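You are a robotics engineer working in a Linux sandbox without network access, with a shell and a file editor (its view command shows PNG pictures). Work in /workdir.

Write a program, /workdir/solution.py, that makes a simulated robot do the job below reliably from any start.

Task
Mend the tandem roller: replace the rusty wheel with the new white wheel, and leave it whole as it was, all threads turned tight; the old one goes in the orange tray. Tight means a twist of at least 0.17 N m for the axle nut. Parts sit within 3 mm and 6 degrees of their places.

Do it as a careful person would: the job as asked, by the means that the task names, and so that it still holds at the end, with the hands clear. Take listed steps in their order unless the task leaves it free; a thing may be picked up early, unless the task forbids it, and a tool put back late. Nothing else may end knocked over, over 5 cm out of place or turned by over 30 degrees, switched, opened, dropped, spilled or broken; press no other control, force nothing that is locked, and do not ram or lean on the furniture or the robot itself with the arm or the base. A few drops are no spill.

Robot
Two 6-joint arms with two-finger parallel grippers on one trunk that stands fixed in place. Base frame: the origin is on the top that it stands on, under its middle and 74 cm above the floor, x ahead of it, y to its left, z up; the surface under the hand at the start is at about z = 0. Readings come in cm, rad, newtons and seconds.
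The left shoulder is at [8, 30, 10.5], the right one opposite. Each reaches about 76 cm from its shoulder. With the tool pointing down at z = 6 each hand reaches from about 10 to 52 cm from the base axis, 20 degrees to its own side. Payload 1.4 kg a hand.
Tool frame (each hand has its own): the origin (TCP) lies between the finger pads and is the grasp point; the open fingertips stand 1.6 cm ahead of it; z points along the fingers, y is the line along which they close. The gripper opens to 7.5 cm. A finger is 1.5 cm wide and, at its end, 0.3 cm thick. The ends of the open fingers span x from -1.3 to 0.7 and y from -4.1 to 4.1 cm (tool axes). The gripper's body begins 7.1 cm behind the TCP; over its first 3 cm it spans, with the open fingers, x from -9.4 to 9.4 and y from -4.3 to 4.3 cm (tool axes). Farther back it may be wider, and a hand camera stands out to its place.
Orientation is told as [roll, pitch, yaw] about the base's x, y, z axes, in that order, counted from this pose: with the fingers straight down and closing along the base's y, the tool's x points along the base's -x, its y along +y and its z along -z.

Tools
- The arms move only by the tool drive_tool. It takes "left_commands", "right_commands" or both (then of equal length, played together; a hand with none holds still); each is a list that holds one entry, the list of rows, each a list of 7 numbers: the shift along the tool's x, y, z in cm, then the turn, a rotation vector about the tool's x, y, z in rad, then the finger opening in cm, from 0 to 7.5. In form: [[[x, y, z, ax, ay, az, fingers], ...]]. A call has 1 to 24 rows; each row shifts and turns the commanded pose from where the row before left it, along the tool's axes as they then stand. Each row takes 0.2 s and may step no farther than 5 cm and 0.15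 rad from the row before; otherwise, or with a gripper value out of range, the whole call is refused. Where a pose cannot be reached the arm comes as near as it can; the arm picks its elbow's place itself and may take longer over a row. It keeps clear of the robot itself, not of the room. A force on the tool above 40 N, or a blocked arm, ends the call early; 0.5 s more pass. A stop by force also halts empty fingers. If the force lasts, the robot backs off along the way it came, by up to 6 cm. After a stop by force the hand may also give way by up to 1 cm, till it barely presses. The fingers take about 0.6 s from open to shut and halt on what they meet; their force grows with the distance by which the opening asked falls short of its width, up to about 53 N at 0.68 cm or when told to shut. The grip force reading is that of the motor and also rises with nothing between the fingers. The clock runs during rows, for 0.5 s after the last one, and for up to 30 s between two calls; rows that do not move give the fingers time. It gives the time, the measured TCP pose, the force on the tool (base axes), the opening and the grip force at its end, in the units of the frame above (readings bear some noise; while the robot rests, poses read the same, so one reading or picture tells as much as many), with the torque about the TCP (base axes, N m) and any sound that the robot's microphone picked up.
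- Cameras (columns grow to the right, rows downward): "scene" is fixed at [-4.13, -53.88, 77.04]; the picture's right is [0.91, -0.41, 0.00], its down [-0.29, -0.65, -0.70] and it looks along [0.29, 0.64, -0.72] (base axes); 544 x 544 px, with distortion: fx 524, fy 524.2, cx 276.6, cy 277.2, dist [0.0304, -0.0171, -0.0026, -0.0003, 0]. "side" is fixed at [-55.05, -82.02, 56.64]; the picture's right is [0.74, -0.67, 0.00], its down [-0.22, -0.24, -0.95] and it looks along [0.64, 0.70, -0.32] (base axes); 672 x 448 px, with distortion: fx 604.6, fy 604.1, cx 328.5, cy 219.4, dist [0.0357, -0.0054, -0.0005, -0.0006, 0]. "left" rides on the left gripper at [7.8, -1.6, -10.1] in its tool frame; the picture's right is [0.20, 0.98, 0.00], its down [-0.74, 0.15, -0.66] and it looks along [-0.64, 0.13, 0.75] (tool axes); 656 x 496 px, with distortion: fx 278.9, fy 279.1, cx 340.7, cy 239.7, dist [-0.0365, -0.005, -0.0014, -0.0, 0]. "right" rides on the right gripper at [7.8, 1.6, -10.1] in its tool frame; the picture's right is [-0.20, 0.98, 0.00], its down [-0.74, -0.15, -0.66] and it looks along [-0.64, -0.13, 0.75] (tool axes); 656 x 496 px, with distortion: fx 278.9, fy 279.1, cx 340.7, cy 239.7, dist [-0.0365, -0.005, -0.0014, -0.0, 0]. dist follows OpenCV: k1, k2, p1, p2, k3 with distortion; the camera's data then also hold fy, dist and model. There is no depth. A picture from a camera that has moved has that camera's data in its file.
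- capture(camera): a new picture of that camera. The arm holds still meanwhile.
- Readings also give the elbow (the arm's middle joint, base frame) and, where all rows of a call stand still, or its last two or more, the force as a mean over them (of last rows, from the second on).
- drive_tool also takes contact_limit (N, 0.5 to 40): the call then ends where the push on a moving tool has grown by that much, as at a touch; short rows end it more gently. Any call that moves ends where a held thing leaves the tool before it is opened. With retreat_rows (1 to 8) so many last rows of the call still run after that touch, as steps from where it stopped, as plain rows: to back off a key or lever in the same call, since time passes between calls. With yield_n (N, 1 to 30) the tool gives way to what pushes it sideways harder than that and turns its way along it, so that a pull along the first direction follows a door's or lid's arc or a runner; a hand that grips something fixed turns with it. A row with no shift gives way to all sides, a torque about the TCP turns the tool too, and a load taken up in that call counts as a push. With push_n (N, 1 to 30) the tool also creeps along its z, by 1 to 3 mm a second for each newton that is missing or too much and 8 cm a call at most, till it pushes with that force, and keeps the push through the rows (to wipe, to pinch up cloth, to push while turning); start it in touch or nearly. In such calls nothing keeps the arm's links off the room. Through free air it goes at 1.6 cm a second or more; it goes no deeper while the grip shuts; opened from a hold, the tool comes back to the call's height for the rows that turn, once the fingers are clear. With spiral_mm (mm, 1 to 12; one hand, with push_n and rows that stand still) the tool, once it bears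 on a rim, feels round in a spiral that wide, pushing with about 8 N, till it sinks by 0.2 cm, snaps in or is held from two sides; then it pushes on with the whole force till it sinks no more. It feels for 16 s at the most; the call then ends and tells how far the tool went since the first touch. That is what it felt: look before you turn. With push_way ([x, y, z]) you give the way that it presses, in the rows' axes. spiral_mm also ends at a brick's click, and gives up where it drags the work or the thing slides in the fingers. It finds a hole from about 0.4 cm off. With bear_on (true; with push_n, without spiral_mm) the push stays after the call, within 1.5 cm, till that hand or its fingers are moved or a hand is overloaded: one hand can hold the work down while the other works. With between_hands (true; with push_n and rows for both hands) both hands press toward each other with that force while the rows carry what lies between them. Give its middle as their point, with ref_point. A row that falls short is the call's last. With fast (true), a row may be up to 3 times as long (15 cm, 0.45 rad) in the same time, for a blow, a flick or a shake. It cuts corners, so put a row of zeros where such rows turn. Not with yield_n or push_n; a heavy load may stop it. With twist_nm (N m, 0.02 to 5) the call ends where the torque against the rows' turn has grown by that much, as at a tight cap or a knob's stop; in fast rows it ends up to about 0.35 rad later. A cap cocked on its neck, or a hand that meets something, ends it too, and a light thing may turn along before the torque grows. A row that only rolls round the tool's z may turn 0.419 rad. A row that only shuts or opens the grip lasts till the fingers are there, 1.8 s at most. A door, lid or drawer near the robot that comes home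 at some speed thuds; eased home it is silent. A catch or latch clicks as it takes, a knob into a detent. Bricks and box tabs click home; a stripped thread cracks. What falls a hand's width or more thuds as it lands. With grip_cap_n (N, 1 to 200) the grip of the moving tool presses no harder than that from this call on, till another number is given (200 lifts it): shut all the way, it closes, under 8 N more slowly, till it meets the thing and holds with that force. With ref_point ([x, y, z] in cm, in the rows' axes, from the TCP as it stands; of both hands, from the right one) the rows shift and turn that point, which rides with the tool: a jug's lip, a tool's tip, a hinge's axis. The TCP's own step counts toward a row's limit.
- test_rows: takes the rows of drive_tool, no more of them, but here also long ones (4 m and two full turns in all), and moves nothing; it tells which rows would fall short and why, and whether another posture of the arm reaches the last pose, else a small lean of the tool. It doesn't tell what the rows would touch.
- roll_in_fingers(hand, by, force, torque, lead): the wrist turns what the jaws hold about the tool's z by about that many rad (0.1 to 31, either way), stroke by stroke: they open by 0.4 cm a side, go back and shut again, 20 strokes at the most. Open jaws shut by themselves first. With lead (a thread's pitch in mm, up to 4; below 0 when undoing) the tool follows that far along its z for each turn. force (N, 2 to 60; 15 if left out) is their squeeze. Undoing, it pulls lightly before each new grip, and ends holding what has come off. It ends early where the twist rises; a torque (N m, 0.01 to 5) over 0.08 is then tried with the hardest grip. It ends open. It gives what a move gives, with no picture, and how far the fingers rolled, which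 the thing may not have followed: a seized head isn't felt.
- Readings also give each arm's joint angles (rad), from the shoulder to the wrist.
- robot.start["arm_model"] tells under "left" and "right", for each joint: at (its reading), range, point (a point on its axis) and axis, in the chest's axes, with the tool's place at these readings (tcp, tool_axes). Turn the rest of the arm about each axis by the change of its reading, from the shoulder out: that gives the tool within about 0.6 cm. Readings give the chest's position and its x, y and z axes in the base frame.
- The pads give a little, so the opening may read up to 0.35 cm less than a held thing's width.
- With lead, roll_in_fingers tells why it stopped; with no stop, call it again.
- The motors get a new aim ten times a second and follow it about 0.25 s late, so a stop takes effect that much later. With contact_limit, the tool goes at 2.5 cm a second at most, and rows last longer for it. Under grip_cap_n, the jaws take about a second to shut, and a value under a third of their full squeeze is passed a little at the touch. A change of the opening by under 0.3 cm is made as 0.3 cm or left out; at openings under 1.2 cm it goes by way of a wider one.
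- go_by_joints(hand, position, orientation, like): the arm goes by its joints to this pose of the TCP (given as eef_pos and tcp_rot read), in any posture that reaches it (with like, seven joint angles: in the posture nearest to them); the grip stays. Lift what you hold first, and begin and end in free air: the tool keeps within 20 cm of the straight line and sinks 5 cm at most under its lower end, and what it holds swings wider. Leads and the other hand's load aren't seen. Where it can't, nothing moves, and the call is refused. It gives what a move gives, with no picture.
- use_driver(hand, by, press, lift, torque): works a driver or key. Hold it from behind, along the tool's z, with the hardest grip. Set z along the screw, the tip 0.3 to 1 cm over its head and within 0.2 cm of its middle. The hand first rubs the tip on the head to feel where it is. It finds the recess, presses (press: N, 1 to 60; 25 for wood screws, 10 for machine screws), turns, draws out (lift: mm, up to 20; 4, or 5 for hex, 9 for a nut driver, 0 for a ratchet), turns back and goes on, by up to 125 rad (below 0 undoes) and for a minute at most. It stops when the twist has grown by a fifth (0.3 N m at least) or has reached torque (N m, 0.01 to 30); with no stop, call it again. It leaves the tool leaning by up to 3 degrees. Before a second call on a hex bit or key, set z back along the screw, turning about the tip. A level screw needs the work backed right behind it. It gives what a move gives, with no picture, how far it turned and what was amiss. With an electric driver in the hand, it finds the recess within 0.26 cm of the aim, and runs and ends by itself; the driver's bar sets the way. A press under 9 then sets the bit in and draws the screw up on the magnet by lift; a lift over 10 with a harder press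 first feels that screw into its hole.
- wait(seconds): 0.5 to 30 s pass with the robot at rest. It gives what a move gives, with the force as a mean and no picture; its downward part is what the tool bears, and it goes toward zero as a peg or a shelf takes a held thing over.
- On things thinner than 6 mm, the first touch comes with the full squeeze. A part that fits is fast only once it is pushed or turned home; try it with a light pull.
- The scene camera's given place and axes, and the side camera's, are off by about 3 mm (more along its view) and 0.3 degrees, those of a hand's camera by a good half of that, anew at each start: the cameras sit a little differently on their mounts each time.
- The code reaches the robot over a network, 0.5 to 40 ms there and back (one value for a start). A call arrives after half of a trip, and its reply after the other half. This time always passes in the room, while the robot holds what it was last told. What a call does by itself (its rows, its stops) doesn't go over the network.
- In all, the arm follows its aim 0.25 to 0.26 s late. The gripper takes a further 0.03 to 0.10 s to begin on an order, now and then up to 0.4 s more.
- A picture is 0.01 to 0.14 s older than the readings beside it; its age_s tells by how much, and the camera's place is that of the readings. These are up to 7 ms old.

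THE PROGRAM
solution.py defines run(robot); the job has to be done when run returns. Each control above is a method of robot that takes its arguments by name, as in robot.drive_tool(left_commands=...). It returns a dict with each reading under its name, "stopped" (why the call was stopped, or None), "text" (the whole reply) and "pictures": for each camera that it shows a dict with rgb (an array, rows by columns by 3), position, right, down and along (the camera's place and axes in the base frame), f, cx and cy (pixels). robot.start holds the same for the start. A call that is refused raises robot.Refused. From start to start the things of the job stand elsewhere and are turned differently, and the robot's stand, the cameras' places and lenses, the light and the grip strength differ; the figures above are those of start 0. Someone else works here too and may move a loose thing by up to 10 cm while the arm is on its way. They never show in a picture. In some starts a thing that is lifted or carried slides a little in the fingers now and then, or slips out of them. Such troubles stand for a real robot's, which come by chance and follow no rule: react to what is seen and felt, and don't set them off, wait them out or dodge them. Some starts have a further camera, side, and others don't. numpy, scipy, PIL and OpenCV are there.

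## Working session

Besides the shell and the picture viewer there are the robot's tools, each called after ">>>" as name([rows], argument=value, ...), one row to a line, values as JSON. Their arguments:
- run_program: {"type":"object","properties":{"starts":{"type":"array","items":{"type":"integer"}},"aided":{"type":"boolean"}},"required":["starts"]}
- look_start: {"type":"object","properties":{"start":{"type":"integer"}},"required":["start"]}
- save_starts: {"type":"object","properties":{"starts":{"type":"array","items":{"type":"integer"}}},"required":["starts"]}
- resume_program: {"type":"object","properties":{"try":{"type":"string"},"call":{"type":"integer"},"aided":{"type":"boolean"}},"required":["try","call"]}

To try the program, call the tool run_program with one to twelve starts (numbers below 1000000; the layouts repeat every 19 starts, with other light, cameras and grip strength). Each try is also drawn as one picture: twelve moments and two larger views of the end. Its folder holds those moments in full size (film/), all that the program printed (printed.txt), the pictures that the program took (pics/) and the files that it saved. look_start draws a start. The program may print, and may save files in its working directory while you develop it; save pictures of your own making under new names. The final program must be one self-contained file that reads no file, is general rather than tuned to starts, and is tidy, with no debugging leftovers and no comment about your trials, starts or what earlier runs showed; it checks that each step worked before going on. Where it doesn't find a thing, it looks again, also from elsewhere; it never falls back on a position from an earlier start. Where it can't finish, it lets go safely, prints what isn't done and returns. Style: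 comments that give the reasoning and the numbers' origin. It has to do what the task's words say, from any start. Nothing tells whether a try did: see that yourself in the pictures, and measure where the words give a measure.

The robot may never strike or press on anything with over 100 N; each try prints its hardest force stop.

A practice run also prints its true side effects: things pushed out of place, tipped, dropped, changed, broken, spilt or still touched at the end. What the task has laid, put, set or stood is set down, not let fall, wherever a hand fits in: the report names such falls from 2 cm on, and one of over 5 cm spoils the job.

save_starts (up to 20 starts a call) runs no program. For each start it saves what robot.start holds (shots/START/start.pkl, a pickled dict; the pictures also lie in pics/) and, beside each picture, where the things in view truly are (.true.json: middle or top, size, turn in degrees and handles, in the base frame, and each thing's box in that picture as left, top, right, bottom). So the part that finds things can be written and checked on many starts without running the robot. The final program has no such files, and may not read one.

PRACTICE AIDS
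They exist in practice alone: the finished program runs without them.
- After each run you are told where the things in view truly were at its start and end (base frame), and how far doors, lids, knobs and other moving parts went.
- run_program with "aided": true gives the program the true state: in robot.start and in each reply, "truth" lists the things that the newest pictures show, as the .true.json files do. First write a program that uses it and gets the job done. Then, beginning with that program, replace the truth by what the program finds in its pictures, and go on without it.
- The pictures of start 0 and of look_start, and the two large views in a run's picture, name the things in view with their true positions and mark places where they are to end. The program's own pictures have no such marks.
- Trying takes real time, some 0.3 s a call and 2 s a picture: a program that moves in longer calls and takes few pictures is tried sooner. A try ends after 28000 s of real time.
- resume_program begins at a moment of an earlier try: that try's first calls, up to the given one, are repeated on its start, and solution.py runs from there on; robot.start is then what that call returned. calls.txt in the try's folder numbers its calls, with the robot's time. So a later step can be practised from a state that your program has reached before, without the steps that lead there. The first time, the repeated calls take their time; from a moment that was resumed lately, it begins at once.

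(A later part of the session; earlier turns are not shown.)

```bash
cd /workdir; sed -n 1,430p src/p/5_job.py
```

```text
# ----------------------------------------------------------------------------------------- the job

CLEAR = 1.2  # hand and load pass this high over things: twice what the arm strays, yet a part that slips falls little
HEADINGS = np.arange(24) * np.pi / 12
PITCHES = (-0.74, 0.5)  # the most with the fingertips on the table: camera or heels are then 1 cm above it
TIGHT = 0.3  # N m beyond friction: the 0.17 asked with room for the reading's doubt; half of what the grip can pass


def hold(part, yaw, pitch):
    """The part's pose in a hand that has taken it at this yaw and pitch."""
    return (Pose(part.tips, pointing_down(yaw, pitch)) * Pose(-TIPS * Z)).inv


def upright(part):
    """Level, or leaning no more than the hand can follow. Sideways, as for the plate, the hand is slimmer."""
    return part.pose.R[2, 2] > np.cos(0.65 if part.round else 0.95)


class Job:
    def __init__(self, robot):
        self.robot = robot
        self.arms = [Arm(robot, side) for side in ("left", "right")]
        self.busy = None  # the arm that is away from home
        self.roller, self.tray, self.plate = Roller(), Tray(), Plate()
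        self.nuts = [Nut(), Nut()]
        self.kept, self.rusty, self.spare = Wheel("white"), Wheel("rust"), Wheel("white")
        self.things = [Stand(), self.roller, self.tray, self.plate, self.kept, self.rusty, self.spare] + self.nuts
        self.cameras = {name: picture["position"] for name, picture in robot.start["pictures"].items()}
        self.tables = {}  # the table's colour in each fixed camera
        self.rusty_side = None
        for arm in self.arms:  # at the start the open fingers stand out against the bare table
            arm.capture()

    # Keeping clear of things.

    def standing(self, skip=()):
        held = [arm.part for arm in self.arms]
        return [thing for thing in self.things if thing.pose is not None and thing not in [*skip, *held]]

    def ground(self, points, margin, skip=()):
        """The height of whatever stands within margin of each point."""
        heights = np.zeros(points.shape[:-1])
        for thing in self.standing(skip):
            local = level(thing.pose.p, thing.pose.yaw).inv(points)
            for solid in thing.solids:
                top = thing.pose.p[2] + solid.top + (solid.radius + solid.half.max()) * np.sin(thing.pose.tilt)
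                heights = np.where(solid.distance(local) < margin, np.maximum(heights, top), heights)
        return heights

    def safe_height(self, arm, pose, opening=None):
        """The TCP's height, no less than that of pose, at which hand and load are clear there, also while it opens."""
        hand = [finger for width in np.linspace(arm.opening, opening or arm.opening, 4) for finger in fingers(width)]
        points = pose(np.vstack([*hand, Z * TIPS, BODY] + ([arm.held(arm.part.hull)] if arm.part else [])))
        # The robot itself keeps clear of its own trunk and feet.
        return pose.p[2] + max(0.0, (self.ground(points, 1.0, self.things[:1]) + CLEAR - points[:, 2]).max())

    def rise(self, arm, height):
        """Straight up. Friction and the load may hold the arm back, so it goes again till it is there."""
        start = arm.pose
        for extra in (0.0, 0.3, 0.6):
            if arm.pose.p[2] < height - 0.3:
                arm.travel(start.moved(Z * (height + extra - start.p[2])))
        if arm.pose.p[2] < height - 0.6:
            raise Trouble(f"the {arm.side} hand is held down")

    def go(self, arm, goal, opening=None):
        """Straight up till clear, then over whatever is in the way to the lowest clear pose above goal."""
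        if self.busy is not arm:
            self.park()
            arm.anchor()
        self.busy, arm.goal = arm, goal
        self.rise(arm, self.safe_height(arm, arm.pose, opening))
        arm.opening = opening or arm.opening
        goal = goal.moved(Z * (self.safe_height(arm, goal) - goal.p[2]))
        poses = [arm.pose] + arm.between(arm.pose, goal, 2.0)
        if poses[0].apart(goal) > 1:  # ramps, not steps: the lagging arm cuts corners
            needs = np.array([self.safe_height(arm, pose) for pose in poses])
            if arm.part is None and poses[0].apart(goal) > 4:  # over the tray's rim, in case it has been moved
                needs = np.maximum(needs, 3 + CLEAR + TIPS)
            heights = [(needs - 0.5 * np.array([pose.apart(other) for other in poses])).max() for pose in poses]
            self.rise(arm, heights[0] - 0.3)
            poses = [pose.moved(Z * (height - pose.p[2])) for pose, height in zip(poses, heights)]
            poses += arm.between(poses[-1], goal, 1.0)
        arm.follow(poses[1:])

    def park(self):
        if self.busy:
            self.go(self.busy, self.busy.home)
            self.busy = None

    # Looking.

    def overview(self, camera="scene"):
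        view = View(self.robot.capture(camera=camera)["pictures"][camera])
        for points in self.arms[0].links() + self.arms[1].links():
            view.blank(view.pose.inv(points), 1)
        view.table = self.tables.setdefault(camera, view.table_colour())
        return view

    def look(self, arm):
        """A picture from the hand; if the roller is in it, the arm's model is corrected by it."""
        view = arm.capture()
        free = view.free.copy()
        if arm.part:
            view.blank(arm.mount.inv(arm.held(arm.part.hull)))
        # Till a few sightings have settled the model, a new posture may put the camera far off.
        for lost in [False] * bool(arm.fixes) + [True] * (len(arm.fixes) < 5):
            fit = fit_camera(view, self.roller, lost)
            view.fit, view.gauged = fit, False  # DEV
            if fit.share > (0.7 if lost else 0.6) and fit.count >= (60 if lost else 30):
                view.gauged = True  # DEV
                arm.fix(fit.pose * arm.mount.inv)
                view.pose, arm.table = fit.pose, view.table
                break
        view.free = free
        return view

    def nearest_arm(self, point):
        return min(self.arms, key=lambda arm: np.linalg.norm(arm.pivots[0] - point) - 3 * (arm is self.busy))

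    def vantage(self, arm, point, height, twist=0.0, short=3.0):
        """A pose short of point from which the hand's camera, which looks ahead, sees it; within easy reach."""
        bearing = np.clip(arm.bearing(point), -1.25, 1.25)  # farther round, the hand would meet the trunk
        out = np.clip(np.hypot(*(point - arm.pivots[0])[:2]) - short, 21, 38)
        return Pose(arm.pivots[0] * (1, 1, 0) + turn(Z * bearing) @ (out, 0, height), pointing_down(bearing + twist))

    def gauge(self, arm):
        """An arm's first look at the roller, from well above, since till then it may be 2 cm off."""
        for twist in (0, 0.6, -0.6):
            if not arm.fixes:
                self.go(arm, self.vantage(arm, self.roller.pose.p, 10, twist))
                self.look(arm)
        if not arm.fixes:
            raise Trouble(f"the {arm.side} camera does not find the roller")

    def lookouts(self):
        """Pictures of the table from ever more places. An arm that swings also uncovers what it hid."""
        yield self.overview()
        if self.busy:
            self.park()
            yield self.overview()
        if "side" in self.cameras:
            yield self.overview("side")
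        for arm in sorted(self.arms, key=lambda arm: np.linalg.norm(arm.pivots[0] - self.cameras["scene"])):
            for inward in (0.7, 1.25, 0.15, -0.4):
                ahead = turn(-Z * inward * np.sign(arm.pivots[0][1])) @ X * 24
                self.go(arm, self.vantage(arm, arm.pivots[0] + ahead, 14), 7.5)
                yield self.look(arm) if self.roller.pose else arm.capture()
                yield self.overview()

    def beyond(self, points):
        """How far points lie behind the studs. The leaflet, with pictures of the parts, may stand from 8 cm on."""
        return points[..., 0] - self.roller.pose.p[0]

    def is_twin(self, thing, pose, within):
        """Tells if another thing of the same kind is known to be about there."""
        return any(np.hypot(*(other.pose(other.middle) - pose(thing.middle))[:2]) < within
                   for other in self.standing([thing]) if other.name == thing.name)

    def leads(self, view, thing, heights=(0.0, 1.4, 3.4)):
        """Sightings of the thing, on the table or on the roller's levels, that are not a known twin of it.

        Another job's parts lie on a board past the tray, from 35 cm beside the roller on.
        """
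        leads = []
        for height in heights[:1 if thing is self.tray else 3]:
            for pose in sightings(view, thing, height):
                under = np.zeros(1) if thing is self.tray else self.ground(pose(thing.hull), 0.0, [thing])
                lowest = under.min() if thing.lost else under.max()  # a fallen thing may lean on something
                if (lowest - 1 < height < under.max() + 1 and self.beyond(pose.p) < 14
                        and abs(pose.p[1] - self.roller.pose.p[1]) < 35
                        and all(solid.distance(pose.p) > 1 for solid in Stand.solids)
                        and not self.is_twin(thing, pose, 1.4 * thing.extent)):
                    leads.append(pose)
        return leads

    def clearance(self, part, pose):
        """How far the part at pose is above what would bear it. A loose thing may lie over it as well as under it."""
        points, loose = pose(part.hull), [self.plate, self.kept, self.rusty, self.spare] + self.nuts
        return np.clip(0, *((points[:, 2] - self.ground(points, 0.0, skip)).min() for skip in ([part], loose)))

    def could_rest(self, part, pose):
        """It must lie on something, and at a slant only where that is uneven."""
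        uneven = np.ptp(self.ground(pose(part.hull), 0.4, [part])) > 0
        return abs(self.clearance(part, pose)) < 0.8 and (uneven or np.sin(2 * pose.tilt) < 0.35)

    def recognise(self, view, thing, guesses, fallen=False):
        """The best fit of the thing near one of the guesses in a hand's picture, or None."""
        reaches = (30, 20, 12, 8, 4, 3, 2) if thing is self.tray else (10, 6, 4, 3, 2, 2)
        spread = (1.0, 1.0, 0.5, 0.25, 0.25, 0.25) if fallen else (1.0, 1.0, 0.3, 0.03, 0.03, 0.1)
        fits = [fit_thing(view, thing, guess, spread, reaches=reaches) for guess in guesses]
        self.last = max(fits, key=lambda fit: fit.share * (fit.count >= 22), default=None)  # DEV
        return best_of(fit for fit in fits if fit.share > 0.6 and fit.count >= 22
                       and likeness(view, thing, fit.pose) > (0.15 if fallen else 0.4)  # on edge it mirrors the table
                       and not self.is_twin(thing, fit.pose, 1.0)
                       and (not fallen or self.could_rest(thing, fit.pose)))

    def pinpoint(self, view, thing):
        """Updates the thing's pose from a hand's picture, also if it has moved or fallen over. Tells if it is there."""
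        best = self.recognise(view, thing, [thing.pose], thing.pose.tilt > 0.1)
        if best is None or best.share < 0.85 or thing.lost:
            guesses = [level(thing.pose(thing.middle), thing.pose.yaw) * Pose(-thing.middle)]
            guesses += sorted(self.leads(view, thing), key=thing.pose.apart)[:4]
            slides = [0.0]
            if thing is self.plate:  # from afar it looks the same turned round or slid, and merges with the wheels
                guesses += [guess * level((1.4, 0, 0), np.pi) for guess in guesses] + [self.roller.seat(0, PLATE_SEAT)]
                slides = np.linspace(-1.5, 1.5, 7)
            best = best_of([best, self.recognise(view, thing, [g * Pose(Y * y) for g in guesses for y in slides])])
            if best is None or best.share < (0.9 if thing.lost else 0.75):
                poses = [pose for guess in guesses for pose in tumbles(view, thing, guess)]
                fallen = self.recognise(view, thing, poses, fallen=True)
                if fallen and fallen.share > max(0.65, best.share + 5 / best.count if best else 0):  # five edges more
                    best = fallen
        if best is None:
            return False
        pose = best.pose
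        if pose.R[2, 2] < 0 and isinstance(thing, Wheel):  # both its faces are alike
            pose = pose * Pose(2 * thing.middle, turn(X * np.pi))
        thing.pose, thing.lost = level(pose.p, pose.yaw), False
        if pose.R[2, 2] < np.cos(0.1):  # its size tells its distance poorly, but it must rest on something
            sight = (view.pose.p - pose.p) / (view.pose.p - pose.p)[2]
            thing.pose = pose.moved(-sight * np.clip(self.clearance(thing, pose), -0.5, 0.5))
        return True

    def inspect(self, thing):
        """Pinpoints the thing from a distance, at need from a second side; the hand stays short of the leaflet."""
        arm = self.nearest_arm(thing.pose.p)
        self.gauge(arm)
        for twist in (0.0, 0.6)[:1 + thing.lost]:
            self.go(arm, self.vantage(arm, thing.pose.p, 9, twist, max(3.0, self.beyond(thing.pose.p))), 7.5)
            if self.pinpoint(self.look(arm), thing):
                return True
        return False

    def search(self, thing, confirm):
        """Tries where the thing was last seen, then each sighting in ever more pictures, till confirm holds."""
        found, last, tried = thing.pose is not None and confirm(), thing.pose, []
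        for view in () if found else self.lookouts():
            for thing.lost in (False, True):
                leads = self.leads(view, thing)
                for lead in (sorted(leads, key=last.apart) if last else leads)[:3]:
                    if all(lead.apart(other) > 2.5 for other in tried):
                        thing.pose, thing.lost = lead, True
                        tried.append(lead)
                        found = confirm()
                        if found:
                            return found
        if not found:
            thing.pose = None
            raise Trouble(f"the {thing.name} is not to be found")
        return found

    # Choosing how to hold a part and where to put it.

    def merit(self, arm, part, tool, lift=1.0, shut=False):
        """How well the arm can have its open hand round the part at tool and that much higher; 0 or less if not."""
        twist = abs(wrap(tool.yaw - arm.bearing(tool.p)))
        if twist > 2.1:
            return -1.0
        points = tool(np.vstack([*fingers(0 if shut else part.width + part.play), BODY]))
        gaps = sum((self.ground(points, margin, [part]) < points[:, 2] + 0.15).all() for margin in (0.15, 0.5, 1.0))
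        room = min(arm.room(tool), arm.room(tool.moved(Z * lift)), 0.2) - 0.04 if gaps else -1.0
        mishaps = sum(tool.apart(other) < 3 and abs(wrap(tool.yaw - other.yaw)) < 0.7 for other in arm.mishaps)
        # Fingers that do not close level would graze a leaning part on their way down.
        ease = 0.5 ** mishaps * (1 - abs(tool.R[2, 1])) ** 2
        return (room + 0.05 * gaps - 0.02 * twist) * ease if room > 0 else room

    def best_hold(self, arm, part, held, pose):
        """(merit, tool pose): the best way for the arm to have the part at pose."""
        # The part must go straight up and down past a stud or the tray's rim.
        lift = STUD_TOP + 1.0 - pose.p[2] if self.on_stud(part, pose) or self.tray.holds(pose) else 1.0
        tools = [pose * level((0, 0, 0), spin) * held.inv for spin in (HEADINGS if part.round else [0])]
        return max(((self.merit(arm, part, tool, lift), tool) for tool in tools), key=lambda option: option[0])

    def on_stud(self, part, pose):
        hole = pose(Y * STUD_Y) if part is self.plate else pose.p
        return any(np.hypot(*(self.roller.seat(side, 0).p - hole)[:2]) < 0.5 for side in (-1, 1))

    def plan(self, part, places):
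        """(arm, held): a hand and a hold that serve at all the places, or None. Upright holds come first."""
        options = []
        for pitch in (0, -0.25, 0.25):
            for yaw in [0] if part.round else [-np.pi / 2, np.pi / 2]:
                held = hold(part, yaw, pitch)
                for arm in self.arms:
                    merit = min(self.best_hold(arm, part, held, place)[0] for place in places)
                    if merit > 0:
                        options.append((merit + 0.04 * (arm is self.busy) - 0.2 * abs(pitch), arm, held))
            if any(option[0] > 0.1 for option in options):
                break
        return max(options, key=lambda option: option[0])[1:] if options else None

    def free_spot(self, part, usable):
        """The nearest usable place for the part where fresh pictures show bare table all round it."""
        views = [self.overview()] + ([self.look(self.busy)] if self.busy and self.busy.fixes else [])
        bare = np.any([seen & masks["table"] for masks, seen in (view.colours(TABLE) for view in views)], 0)
        bare = cv2.medianBlur(bare.astype(np.uint8), 5)
        empty = self.ground(TABLE, 0.5, [part]) == 0
        places = [p for p in TABLE[::6, ::6][empty[::6, ::6]]
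                  if np.hypot(*p[:2]) > 14 and all(np.hypot(*(p - arm.pivots[0])[:2]) > 18 for arm in self.arms)]
        spots = [level(p, self.roller.pose.yaw + yaw) for yaw in ([0] if part.round else [0, -1, 1]) for p in places]
        spots = sorted((spot for spot in spots if self.beyond(spot(part.hull)).max() < 4.5),
                       key=lambda spot: part.pose.apart(spot) + 12 * abs(spot.yaw - self.roller.pose.yaw))
        for mask in (empty * bare, empty):  # if the arms hide too much, what is known of the table must do
            space = cv2.distanceTransform(np.pad(mask.astype(np.uint8), 1), cv2.DIST_L2, 5)[1:-1, 1:-1] * STEP
            for spot in spots:
                cells = (spot(part.hull) - TABLE[0, 0])[None, :, 1::-1] / STEP
                if View.sample(space, cells).min() > 2.2 and usable(spot):
                    return spot
        raise Trouble(f"there is no free place for the {part.name}")

    # Picking and placing.

    def approach(self, part, target):
        """Brings a hand over the part and sees it there. Gives (arm, held), or None if it is not there."""
        for attempt in range(6):
            lost = part.lost
            if (lost or (not attempt and self.beyond(part.pose.p) > 5)) and not self.inspect(part):
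                return None  # so far back it may have been the leaflet's picture
            before, steep = part.pose, not upright(part)
            stance = level(before(part.middle)) if steep else before
            plan = (target and self.plan(part, [stance, target])) or self.plan(part, [stance])
            if plan is None or (steep and not part.round):
                part.lost = True
                if attempt:  # a fresh look has not told otherwise
                    self.drag_clear(part)
                continue
            arm, held = plan
            self.gauge(arm)
            self.go(arm, self.best_hold(arm, part, held, stance)[1], part.width + part.play)
            part.lost = lost  # a lean shows best from close by
            if not self.pinpoint(self.look(arm), part):
                arm.mishaps.append(arm.goal)
                return None
            same = before.apart(part.pose) < 0.8 and (part.round or abs(wrap(before.yaw - part.pose.yaw)) < 0.1)
            if same and (self.best_hold(arm, part, held, part.pose)[0] > 0 if upright(part) else steep):
                return plan
        return None

    def reach_for(self, part, tools, shut=False):
        """Brings a hand down to the best of the tool poses. Gives the arm, or None if there is no room."""
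        merit, arm, tool = max(((self.merit(arm, part, tool, shut=shut), arm, tool)
                                for tool in tools for arm in self.arms), key=lambda option: option[0])
        if merit < 0.03:  # also the best after three mishaps there
            return None
        self.gauge(arm)
        self.go(arm, tool, 0.1 if shut else part.width + part.play)
        self.look(arm)
        self.lower_onto(arm, tool)
        return arm

    def drag_clear(self, part):
        """Drags a part that the fingers do not fit round toward the open table, their shut tips pressed on it.

        One that stands on edge is drawn sideways, so that it tips over and does not roll away.
        """
        axis, solid = part.pose.R[:, 2], part.solids[0]
        ways = [way for way in (turn(Z * yaw) @ X for yaw in HEADINGS) if part.pose.tilt < 1.2 or abs(way @ axis) > 0.9]
        way = min(ways, key=lambda way: self.ground(part.pose(part.hull) + 2 * way, 1.5, [part]).sum())
        face = (solid.top * (axis[2] > 0) - part.middle[2]) / axis[2]  # straight up from its middle to a face
        top = part.pose(part.middle) + Z * min(face, (solid.radius + solid.half.min()) / np.sin(part.pose.tilt + 1e-6))
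        tools = [Pose(top + Z * (TIPS + 0.3), pointing_down(yaw)) for yaw in HEADINGS]
        arm = self.reach_for(part, tools, shut=True) or self.reach_for(
            part, [tool.moved(0.6 * way) for tool in tools], shut=True)
        if arm is None:
            raise Trouble(f"no hand gets at the {part.name} as it lies")
        pressed = arm.goal.moved(-0.7 * Z)  # 0.4 cm too deep: about 8 N
        arm.travel(pressed, 0.25, free=False)
        arm.follow(arm.between(pressed, pressed.moved(2.5 * way), 0.3), free=False)
        part.pose, part.lost = part.pose.moved(1.3 * way), True  # the soft arm gives by about half
        self.rise(arm, self.safe_height(arm, arm.pose))

    def take(self, part, target):
        for _ in range(5):
            arm, held = self.search(part, lambda: self.approach(part, target))
            if upright(part):
                tool = self.best_hold(arm, part, held, part.pose)[1]
                self.lower_onto(arm, tool, Z if part.round else part.pose.R[:, 2])
                arm.jaws(max(0, part.width - 1))  # 0.7 short of the width gives the full squeeze
                self.lift(arm, part, held)
                return arm
            self.roll_over(part)
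        raise Trouble(f"the {part.name} does not come upright")

    def roll_over(self, part):
        """Turns a round part that stands on edge or on its head toward upright.

        It is taken across its level diameter and set down with the hand pitched, past the angle from which it
        tips over by itself. From its head that takes a pitch each way, and gets it only as far as its edge.
        """
        middle, axis = part.pose(part.middle), part.pose.R[:, 2]
        tips = middle + Z * max(-0.4, self.ground(middle, 0.0, [part]) + 0.3 - middle[2])
        ways = [(np.arctan2(axis[1], axis[0]) + half, 0) for half in (0, np.pi)]
        if axis[2] < -0.8:  # on the roller there is no room to pitch, so from there it only gets to the table
            ways = [(yaw, pitch) for yaw in HEADINGS for pitch in (PITCHES if tips[2] < 1 else [0])]
        # Pitched fingers must have their lowest corners at its middle, or it shoots out of them.
        arm = self.reach_for(part, [Pose(tips, pointing_down(yaw, pitch)) * Pose((0.56 * np.sign(pitch), 0, -TIPS))
                                    for yaw, pitch in ways])
        if arm is None:
            return self.drag_clear(part)
        arm.jaws(part.width - 1)
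        arm.part, arm.held = part, arm.pose.inv * part.pose
        self.check_grip(arm)
        rightness, pitch = max(((pointing_down(0, pitch) @ arm.held.R)[2, 2], pitch) for pitch in PITCHES)
        pitch *= rightness > -0.5  # else it would only drop back on its head

        def landing(spot):
            poses = [Pose(spot.p, pointing_down(yaw, pitch) @ arm.held.R) * Pose(-part.middle) for yaw in HEADINGS]
            tools = [pose.moved(-Z * pose(part.hull)[:, 2].min()) * arm.held.inv for pose in poses]
            return max(((self.merit(arm, part, tool, 3.0), tool) for tool in tools), key=lambda option: option[0])

        tool = landing(self.free_spot(part, lambda spot: landing(spot)[0] > 0.2))[1]
        self.go(arm, tool)
        arm.travel(tool.moved(-0.1 * Z), 0.5, free=False)
        self.let_go(arm)
        part.lost = True

    def lower_onto(self, arm, tool, axis=Z):
        """Brings the open hand down along the axis to the pose tool."""
        over = tool.moved(axis / axis[2] * (arm.pose.p[2] - tool.p[2]))
        if arm.pose.apart(over) > 0.25 or abs(wrap(arm.pose.yaw - tool.yaw)) > 0.1:
            arm.travel(over)
        arm.travel(tool, 0.7)
        if arm.pose.p[2] > tool.p[2] + 0.7 or arm.settle(tool, within=(0.2, 0.12, 0.025, 0.05), tries=6) > 3:
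            raise Trouble("the fingers met something on their way down")

    def lift(self, arm, part, held):
        """Raises the part just gripped till a picture shows it clear of all that is round it."""
        lay = arm.pose.inv(part.pose(part.tips))  # the pads centre and square it; along them it stays as it lay
        arm.part, arm.held = part, held.moved((lay - held(part.tips)) * (1, 0, 1))
```

```bash
cd /workdir; sed -n 431,840p src/p/5_job.py
```

```text
        self.check_grip(arm)
        for _ in range(3):
            self.rise(arm, self.safe_height(arm, arm.pose))
            self.measure(arm)
            if self.safe_height(arm, arm.pose) < arm.pose.p[2] + CLEAR / 2:
                return
        raise Trouble(f"the {part.name} does not come up with the hand")

    def check_grip(self, arm):
        if not arm.grips(arm.part):
            raise Trouble(f"the {arm.part.name} is not between the fingers")

    def measure(self, arm):
        """Looks how the part sits in the fingers now. It can slide along the pads and swivel between them."""
        self.check_grip(arm)
        view, part = self.look(arm), arm.part
        if part.round:
            view.free = view.whole  # these hide the fingers, not the other way round
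        tool = arm.pose
        slips = [(0, 0, 0), (0, 0.5, 0), (0, -0.4, 0), (0, 0, 0.3), (0, 0, -0.3), (0, 0.5, 0.3), (0, 0.5, -0.3)]
        if part is self.plate:  # its long edges fit well even where it is off by a hole's width
            slips += [(-0.7, 0, 0), (0.7, 0, 0)]
        fits = []
        for along, out, swivel in slips:
            guess = tool * Pose((along, 0, TIPS + out), turn(Y * swivel)) * Pose(-Z * TIPS) * arm.held
            fits.append(fit_thing(view, part, guess, (0.3, 0.05, 0.3, 0.01, 0.1, 0.01), tool.R))
            if fits[-1].share > (0.75 if part.round else 0.9):
                break
        fit = max(fits, key=lambda fit: fit.share)
        self.last = fit  # DEV
        if fit.share < 0.55:
            raise Trouble(f"the {part.name} does not sit in the fingers as it should")
        arm.held, part.pose = tool.inv * fit.pose, fit.pose

    def carry(self, arm, target):
        """Takes the held part to just above target; gives target turned as the hand will set it down."""
        merit, tool = self.best_hold(arm, arm.part, arm.held, target)
        if merit <= 0:
            raise Trouble(f"the {arm.part.name} cannot be set down as it is held")
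        self.go(arm, tool)
        target = tool * arm.held
        self.measure(arm)
        return target

    def put(self, arm, target):
        """Sets the held part down at target and checks by a fresh picture that it lies there."""
        part = arm.part
        if self.tray.holds(target):  # the tray is loose: see from above its rim that it is still there
            self.carry(arm, target.moved(Z * 4))
            if not self.pinpoint(self.look(arm), self.tray):
                self.tray.pose = None
                raise Trouble("the tray has gone")
            target = self.tray.seat()
        target = self.carry(arm, target)
        if self.on_stud(part, target):
            self.feed(arm, target)
        for push in (0.2, 0.5, 0.8):  # each 0.1 cm too deep presses with about 2 N
            arm.travel(target.moved(-push * Z) * arm.held.inv, 0.5, free=False)
            self.check_grip(arm)
            if (arm.pose * arm.held).p[2] < target.p[2] + 0.25:
                break
        self.let_go(arm)
        if not self.lies_at(arm, part, target):
            part.lost = True
            raise Trouble(f"the {part.name} does not lie where it was put")

    def let_go(self, arm):
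        part, pose = arm.part, arm.pose * arm.held
        arm.jaws(part.width + part.play)
        part.pose, arm.part = level(pose(part.middle), pose.yaw) * Pose(-part.middle), None
        self.rise(arm, self.safe_height(arm, arm.pose))

    def feed(self, arm, target):
        """Lowers the held part over its stud in short steps, with a picture after each.

        The arm strays up to 0.3 cm in a descent, twice what the chamfers take up. So where the part stalls, on
        the stud's tip or on its shoulder, it is stirred under a light push, in a spiral that closes on the stud.
        The push itself bends the arm aside, so each spiral is aimed off by what the last one missed.
        """
        part, stir, lead = arm.part, 0.0, np.zeros(3)
        holes = np.outer((-1, 1) if part is self.plate else (0,), Y * STUD_Y)
        entry = target.moved(Z * (STUD_TOP + 0.25 - target.p[2]))
        arm.travel(entry * arm.held.inv, 0.5)
        for _ in range(3):
            arm.settle(entry * arm.held.inv, arm.held.p, (0.09, 0.15, 0.015, 0.015 if part is self.plate else 0.1), 5)
            self.measure(arm)
            if np.abs(part.pose(holes) - entry(holes))[:, :2].max() < 0.12:
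                break
        for _ in range(12):
            left, aside = part.pose(holes)[:, 2].max() - target.p[2], (part.pose.p - target.p) * (1, 1, 0)
            if left < (0.2 if stir > 0.3 else 0.1) and np.linalg.norm(aside) < 0.25:  # heights are seen to 0.1 cm
                return
            lead = np.clip(lead - aside, -0.6, 0.6) * bool(stir)
            goal = target.moved(lead + Z * max(left - (0.4 if stir else 0.7), -0.3)) * arm.held.inv
            spiral = [goal.moved(stir * s * turn(Z * s * 5 * np.pi) @ X) for s in np.linspace(1, 0, 20)]
            arm.follow(arm.between(arm.pose, goal, 0.25) + spiral * bool(stir), free=False)
            self.measure(arm)
            sunk = left - (part.pose(holes)[:, 2].max() - target.p[2])
            stir = 0.0 if sunk > 0.3 else min(stir + 0.3, 0.6)
        raise Trouble(f"the {part.name} does not go on the stud")

    def lies_at(self, arm, part, target):
        if not self.pinpoint(self.look(arm), part):
            return False
        if not self.on_stud(part, target):
            return self.tray.holds(part.pose) == self.tray.holds(target)
        if self.on_stud(part, part.pose) and abs(part.pose.p[2] - target.p[2]) < 0.25 and part.pose.tilt < 0.1:
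            part.pose = target
            return True
        return False

    def recover(self, arm):
        """After a mishap: sets down what is still held, or notes where it may have fallen, and lifts the hand."""
        arm.anchor()
        part = arm.part
        if part is None:
            arm.jaws(min(max(arm.opening, arm.width + 1.2, 2.5), 7.5))
            return self.rise(arm, self.safe_height(arm, arm.pose))
        part.pose = arm.pose * arm.held
        if arm.grips(part):
            with suppress(Trouble):
                spot = self.free_spot(part, lambda spot: self.best_hold(arm, part, arm.held, spot)[0] > 0)
                self.go(arm, self.best_hold(arm, part, arm.held, spot)[1])
            with suppress(Trouble):  # wherever it has got to, down till it stands
                arm.travel(arm.pose.moved(-Z * (self.clearance(part, arm.pose * arm.held) + 0.2)), 0.5, free=False)
        self.let_go(arm)
        part.pose, part.lost = part.pose.moved(-Z * self.clearance(part, part.pose)), True

    def persist(self, step, *args):
        """Does a step, starting it afresh after each mishap. Either way the hands end empty."""
        for tries_left in range(5, -1, -1):
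            try:
                return step(*args)
            except Trouble as trouble:
                print(f"Trouble: {trouble}.")
                if self.busy:
                    self.busy.mishaps.append(self.busy.goal)
                    with suppress(Trouble):
                        self.recover(self.busy)
                if not tries_left:
                    raise

    def move(self, part, target):
        """Takes the part to target, by way of the table if no one hand reaches both places."""
        for _ in range(3):
            arm = self.take(part, target)
            direct = self.best_hold(arm, part, arm.held, target)[0] > 0
            goal = target if direct else self.free_spot(part, lambda spot: (
                self.best_hold(arm, part, arm.held, spot)[0] > 0 and self.plan(part, [spot, target])))
            self.put(arm, goal)
            if direct:
                return
        raise Trouble(f"the {part.name} cannot be brought to its place")

    def set_aside(self, arm):
        part = arm.part
        spot = self.free_spot(part, lambda spot: self.best_hold(arm, part, arm.held, spot)[0] > 0.15)
        self.put(arm, spot)

    # The nuts. The last joint turns a little over half a turn, so they are turned stroke by stroke.

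    def stroke_range(self, nut):
        """(arm, low, high): the arm that can swing farthest round the nut, and between which yaws.

        Far out the wrist cannot bend enough for an upright hand, so the nut may be gripped at a slant.
        """
        options = []
        for arm in self.arms:
            far = np.hypot(*(nut.pose.p - arm.pivots[0])[:2])
            for nut.pitch in (0.0, -0.12):
                run = []
                for yaw in arm.bearing(nut.pose.p) + np.arange(-2.2, 2.2, 0.05):
                    run = run + [yaw] if arm.room(self.nut_grip(nut, yaw).moved(Z)) > 0.09 else []
                    if run:
                        options.append((run[-1] - run[0] - 0.03 * far + 5 * nut.pitch, nut.pitch, arm, run[0], run[-1]))
        if not options:
            raise Trouble("no hand reaches the nut")
        _, nut.pitch, *best = max(options, key=lambda option: option[0])
        return best

    def nut_grip(self, nut, yaw):
        """The fingertips stay 0.4 cm off the plate, more than the arm strays in a swing."""
        return level((*nut.pose.p[:2], max(nut.pose.p[2], NUT_SEAT + 0.1)), yaw) * hold(nut, 0, nut.pitch).inv

    def nut_height(self, arm, nut):
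        """Sees how far the nut is up its stud; None if it is not there."""
        view = self.look(arm)
        fit = fit_thing(view, nut, nut.pose, (0.2, 0.2, 0.4, 0.01, 0.01, 0.01))
        self.last = fit  # DEV
        if fit.share < 0.6 or likeness(view, nut, fit.pose) < 0.5:
            return None
        nut.pose = level((*nut.pose.p[:2], fit.pose.p[2]))
        return fit.pose.p[2]

    def threaded(self, nut, side):
        """Tells if the nut was last seen upright on its stud, and if so centres it there."""
        if nut.pose is None or nut.lost or nut.pose.apart(self.roller.seat(side, 0)) > 0.5 or nut.pose.R[2, 2] < 0.98:
            return False
        nut.pose = self.roller.seat(side, np.clip(nut.pose.p[2], NUT_SEAT, THREAD_START))
        return True

    def straddle(self, arm, nut, yaw):
        """Sees that the nut is on its stud, at need from a second side, and comes down round it, fingers open."""
        self.gauge(arm)
        for heading in (yaw, arm.bearing(nut.pose.p)):
            self.go(arm, self.nut_grip(nut, heading), nut.width + nut.play)
            if self.nut_height(arm, nut) is not None:
                if heading != yaw:
                    self.go(arm, self.nut_grip(nut, yaw))
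                    self.look(arm)
                return self.lower_onto(arm, self.nut_grip(nut, yaw))
        nut.lost = True
        raise Trouble("the nut is not to be seen on its stud")

    def swing_back(self, arm, nut, yaw):
        bearing = arm.bearing(nut.pose.p)
        now = bearing + wrap(arm.pose.yaw - bearing)
        arm.opening = nut.width + nut.play
        stop = arm.roll(self.nut_grip(nut, now), nut.pose.p, yaw - now, free=True)
        if stop or arm.settle(self.nut_grip(nut, yaw), within=(0.25, 0.18, 0.03, 0.2), tries=4) > 3:
            raise Trouble("the open fingers caught on something")

    def squared(self, arm, nut):
        """The pose into which the closing fingers pull the hand."""
        here = Pose(arm.pose.p, pointing_down(arm.pose.yaw, nut.pitch))
        return here * Pose(Y * here.inv(nut.pose.p)[1])

    def unscrew(self, nut, side):
        """Turns the nut off its stud and lays it on the table."""
        if not self.threaded(nut, side):
            self.search(nut, lambda: self.approach(nut, None))
            if not self.threaded(nut, side):
                return self.clear_away(nut)
        arm, low, high = self.stroke_range(nut)
        self.straddle(arm, nut, low)
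        gain = LEAD * (high - low) / (2 * np.pi)
        for stroke in range(int(3 * (THREAD_START - NUT_SEAT) / gain)):
            if stroke % 3 == 2:
                self.nut_height(arm, nut)
            start, arm.opening = self.squared(arm, nut), nut.width - 1
            # Once most of the thread is undone, each stroke ends with a pull: the hand rises if the nut is off.
            pull = 0.7 * (max(stroke * gain, nut.pose.p[2] - NUT_SEAT) > 0.35)
            stop = arm.roll(start, nut.pose.p, high - low, gain, pull)
            if stop or not arm.grips(nut):
                nut.lost = True
                raise Trouble("the fingers slid off the nut")
            # The arm itself gives by up to 0.3 cm, but a free nut that is let go above the stud's tip topples.
            if pull and arm.pose.p[2] - start.p[2] > gain + 0.12:
                arm.travel(arm.pose.moved(Z * 0.8), free=False)
            risen = arm.pose.p[2] - start.p[2]
            if pull and risen > gain + 0.5:
                nut.pose = nut.pose.moved(Z * risen)
                self.lift(arm, nut, hold(nut, 0, nut.pitch))
                return self.set_aside(arm)
            nut.pose = nut.pose.moved(Z * gain * (nut.pose.p[2] < THREAD_START))
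            self.swing_back(arm, nut, low)
        raise Trouble("the nut does not come off")

    def screw_on(self, nut, side):
        """Sets the nut on its stud, runs it down and tightens it."""
        if nut.pose is None or nut.lost:
            self.search(nut, lambda: self.approach(nut, None))
        if not self.threaded(nut, side):
            self.move(nut, self.roller.seat(side, THREAD_START))
        arm, low, high = self.stroke_range(nut)
        self.straddle(arm, nut, high)
        gain = LEAD * (high - low) / (2 * np.pi)
        for stroke in range(int(3 * (THREAD_START - NUT_SEAT) / gain)):
            start, arm.opening = self.squared(arm, nut), nut.width - 1
            push = 0.2 * (nut.pose.p[2] > THREAD_START - 0.15)  # till the thread has caught
            # The stop comes up to 0.35 rad late, which adds about 0.25 N m: still less than the grip passes.
            stop = arm.roll(start.moved(-Z * push), nut.pose.p, low - high, -gain, twist_nm=0.12)
            if not arm.grips(nut):
                raise Trouble("the fingers slid off the nut")
            nut.pose = nut.pose.moved(-Z * gain * (not stop and nut.pose.p[2] > NUT_SEAT))
            self.swing_back(arm, nut, (low + high) / 2 + 0.5 if stop else high)
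            if stop or stroke % 3 == 2:
                height = self.nut_height(arm, nut)
                if height is None:
                    raise Trouble("the nut is not to be seen on its stud")
                if stop and height < NUT_SEAT + 0.2 and self.tighten(arm, nut):
                    arm.jaws(nut.width + nut.play)
                    return self.rise(arm, self.safe_height(arm, arm.pose))
                if stop:
                    self.swing_back(arm, nut, high)
        raise Trouble("the nut does not come down tight")

    def tighten(self, arm, nut):
        """Turns in steps of 3 degrees (0.04 N m each on a seated nut) till the torque read says it is tight."""
        arm.roll(self.nut_grip(nut, arm.pose.yaw), nut.pose.p, -0.2, free=True)
        friction = max(arm.torque, 0.03)  # what turning the open hand the same way reads
        start, torques = self.squared(arm, nut), [0.0]
        arm.jaws(nut.width - 1)
        for step in range(16):
            arm.roll(Pose(nut.pose.p, turn(-Z * 0.05 * step)) * start.moved(-nut.pose.p), nut.pose.p, -0.05)
            torques.append(arm.torque - friction)
            if min(torques[-2:]) > TIGHT:
                break
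        self.torques = torques  # DEV
        return sorted(torques)[-2] > 0.8 * TIGHT and arm.grips(nut)

    # The steps.

    def find_roller(self):
        for view in self.lookouts():
            # A fixed camera's tilt is known well, that of a hand's camera only to some degrees.
            sag, tilt, reaches = (0.5, 0.08, (12, 8, 5, 3, 2, 2)) if view.pose.p[2] < 40 else (1e-3, 1e-4, (5, 3, 2, 2))
            guesses = [guess * Pose(shift) * flip for guess in sightings(view, self.roller, 0.0)
                       for shift in grid(*[np.array([-0.8, 0, 0.8])] * 2).reshape(-1, 3) for flip in Roller.flips]
            spread = (1, 1, sag, tilt, tilt, 0.05)
            fits = [fit_thing(view, self.roller, guess, spread, reaches=reaches) for guess in guesses]
            best = best_of(fit for fit in fits if fit.share > 0.8 and fit.count > 50)  # a quarter of its outline
            self.last = best  # DEV
            if best and self.confirm_roller(level(best.pose.p * (1, 1, 0), best.pose.yaw)):
                self.plate.pose = self.roller.seat(0, PLATE_SEAT)
                for side, nut, wheel in zip((-1, 1), self.nuts, (self.rusty, self.kept)):
                    nut.pose, wheel.pose = self.roller.seat(side, NUT_SEAT), self.roller.seat(side, WHEEL_SEAT)
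                for thing in (self.tray, self.spare):
                    thing.pose = next(iter(self.leads(view, thing, [0.0])), None)
                return
        raise Trouble("the roller is not to be found")

    def confirm_roller(self, pose):
        """Its outline is nearly the same either way round; the nuts, seen from close by, tell which is right."""
        arm = self.nearest_arm(pose(Y * STUD_Y))
        self.go(arm, self.vantage(arm, pose.p, 10))
        view, options = arm.capture(), []
        read = view.pose
        for flip in Roller.flips:
            self.roller.pose, view.pose = pose * flip, read
            view.pose = fit_camera(view, self.roller, True).pose
            brass = min(likeness(view, Nut(), self.roller.seat(side, NUT_SEAT)) for side in (-1, 1))
            options.append((brass, self.roller.pose))
        brass, pose = max(options, key=lambda option: option[0])
        self.roller.pose = pose if brass > 0.75 else None  # the wrong way round, a third of each nut is missed
        return self.roller.pose is not None

    def find_the_rest(self):
        """Before anything comes apart, and so that the hands can keep clear of them."""
        for thing in (self.tray, self.spare):
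            if thing.pose is None:
                self.search(thing, lambda: self.inspect(thing))

    def clear_away(self, part):
        """Lays the part on the table, unless it is seen to lie there."""
        if part.pose is None or part.lost or part.pose.p[2] < 0.5:
            self.search(part, lambda: self.approach(part, None))
        if part.pose.p[2] > 0.5 or part.pose.tilt > 0.1:
            spot = None
            if self.plan(part, [part.pose]):  # the hand that takes it must have somewhere to put it
                spot = self.free_spot(part, lambda spot: self.plan(part, [part.pose, spot]))
            self.set_aside(self.take(part, spot))

    def tell_wheels(self):
        """With the plate off, both wheels lie open to view."""
        for view in self.lookouts():
            rust = {side: likeness(view, self.rusty, self.roller.seat(side, WHEEL_SEAT)) for side in (-1, 1)}
            side = max(rust, key=rust.get)
            if rust[side] > rust[-side] + 0.3:
                self.rusty_side = side
                self.rusty.pose, self.kept.pose = (self.roller.seat(s, WHEEL_SEAT) for s in (side, -side))
                return
        raise Trouble("the rusty wheel cannot be told from the good one")

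    def discard_rusty(self):
        if self.rusty.lost:
            self.search(self.rusty, lambda: self.inspect(self.rusty))
        self.search(self.tray, lambda: self.inspect(self.tray))
        if not self.tray.holds(self.rusty.pose) or self.rusty.pose.tilt > 0.1:
            self.move(self.rusty, self.tray.seat())

    def fit_spare(self):
        self.move(self.spare, self.roller.seat(self.rusty_side, WHEEL_SEAT))

    def fit_plate(self):
        self.move(self.plate, self.roller.seat(0, PLATE_SEAT))

    def steps(self):
        return [("find the roller", self.find_roller),
                ("find the tray and the new wheel", self.find_the_rest),
                ("take the first nut off", self.unscrew, self.nuts[1], 1),
                ("take the second nut off", self.unscrew, self.nuts[0], -1),
                ("lift the side plate off", self.clear_away, self.plate),
                ("tell which wheel is rusty", self.tell_wheels),
                ("put the rusty wheel in the tray", self.discard_rusty),
                ("put the new wheel on", self.fit_spare),
                ("put the side plate back", self.fit_plate),
                ("tighten the first nut", self.screw_on, self.nuts[1], 1),
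                ("tighten the second nut", self.screw_on, self.nuts[0], -1)]


def run(robot):
    job = Job(robot)
    steps = job.steps()
    try:
        while steps:
            job.persist(*steps[0][1:])
            steps.pop(0)
        print("The roller is mended.")
    except Trouble as trouble:
        print(f"Stopped: {trouble}. Not done: {', '.join(step[0] for step in steps)}.")
    with suppress(Trouble):
        job.park()
```

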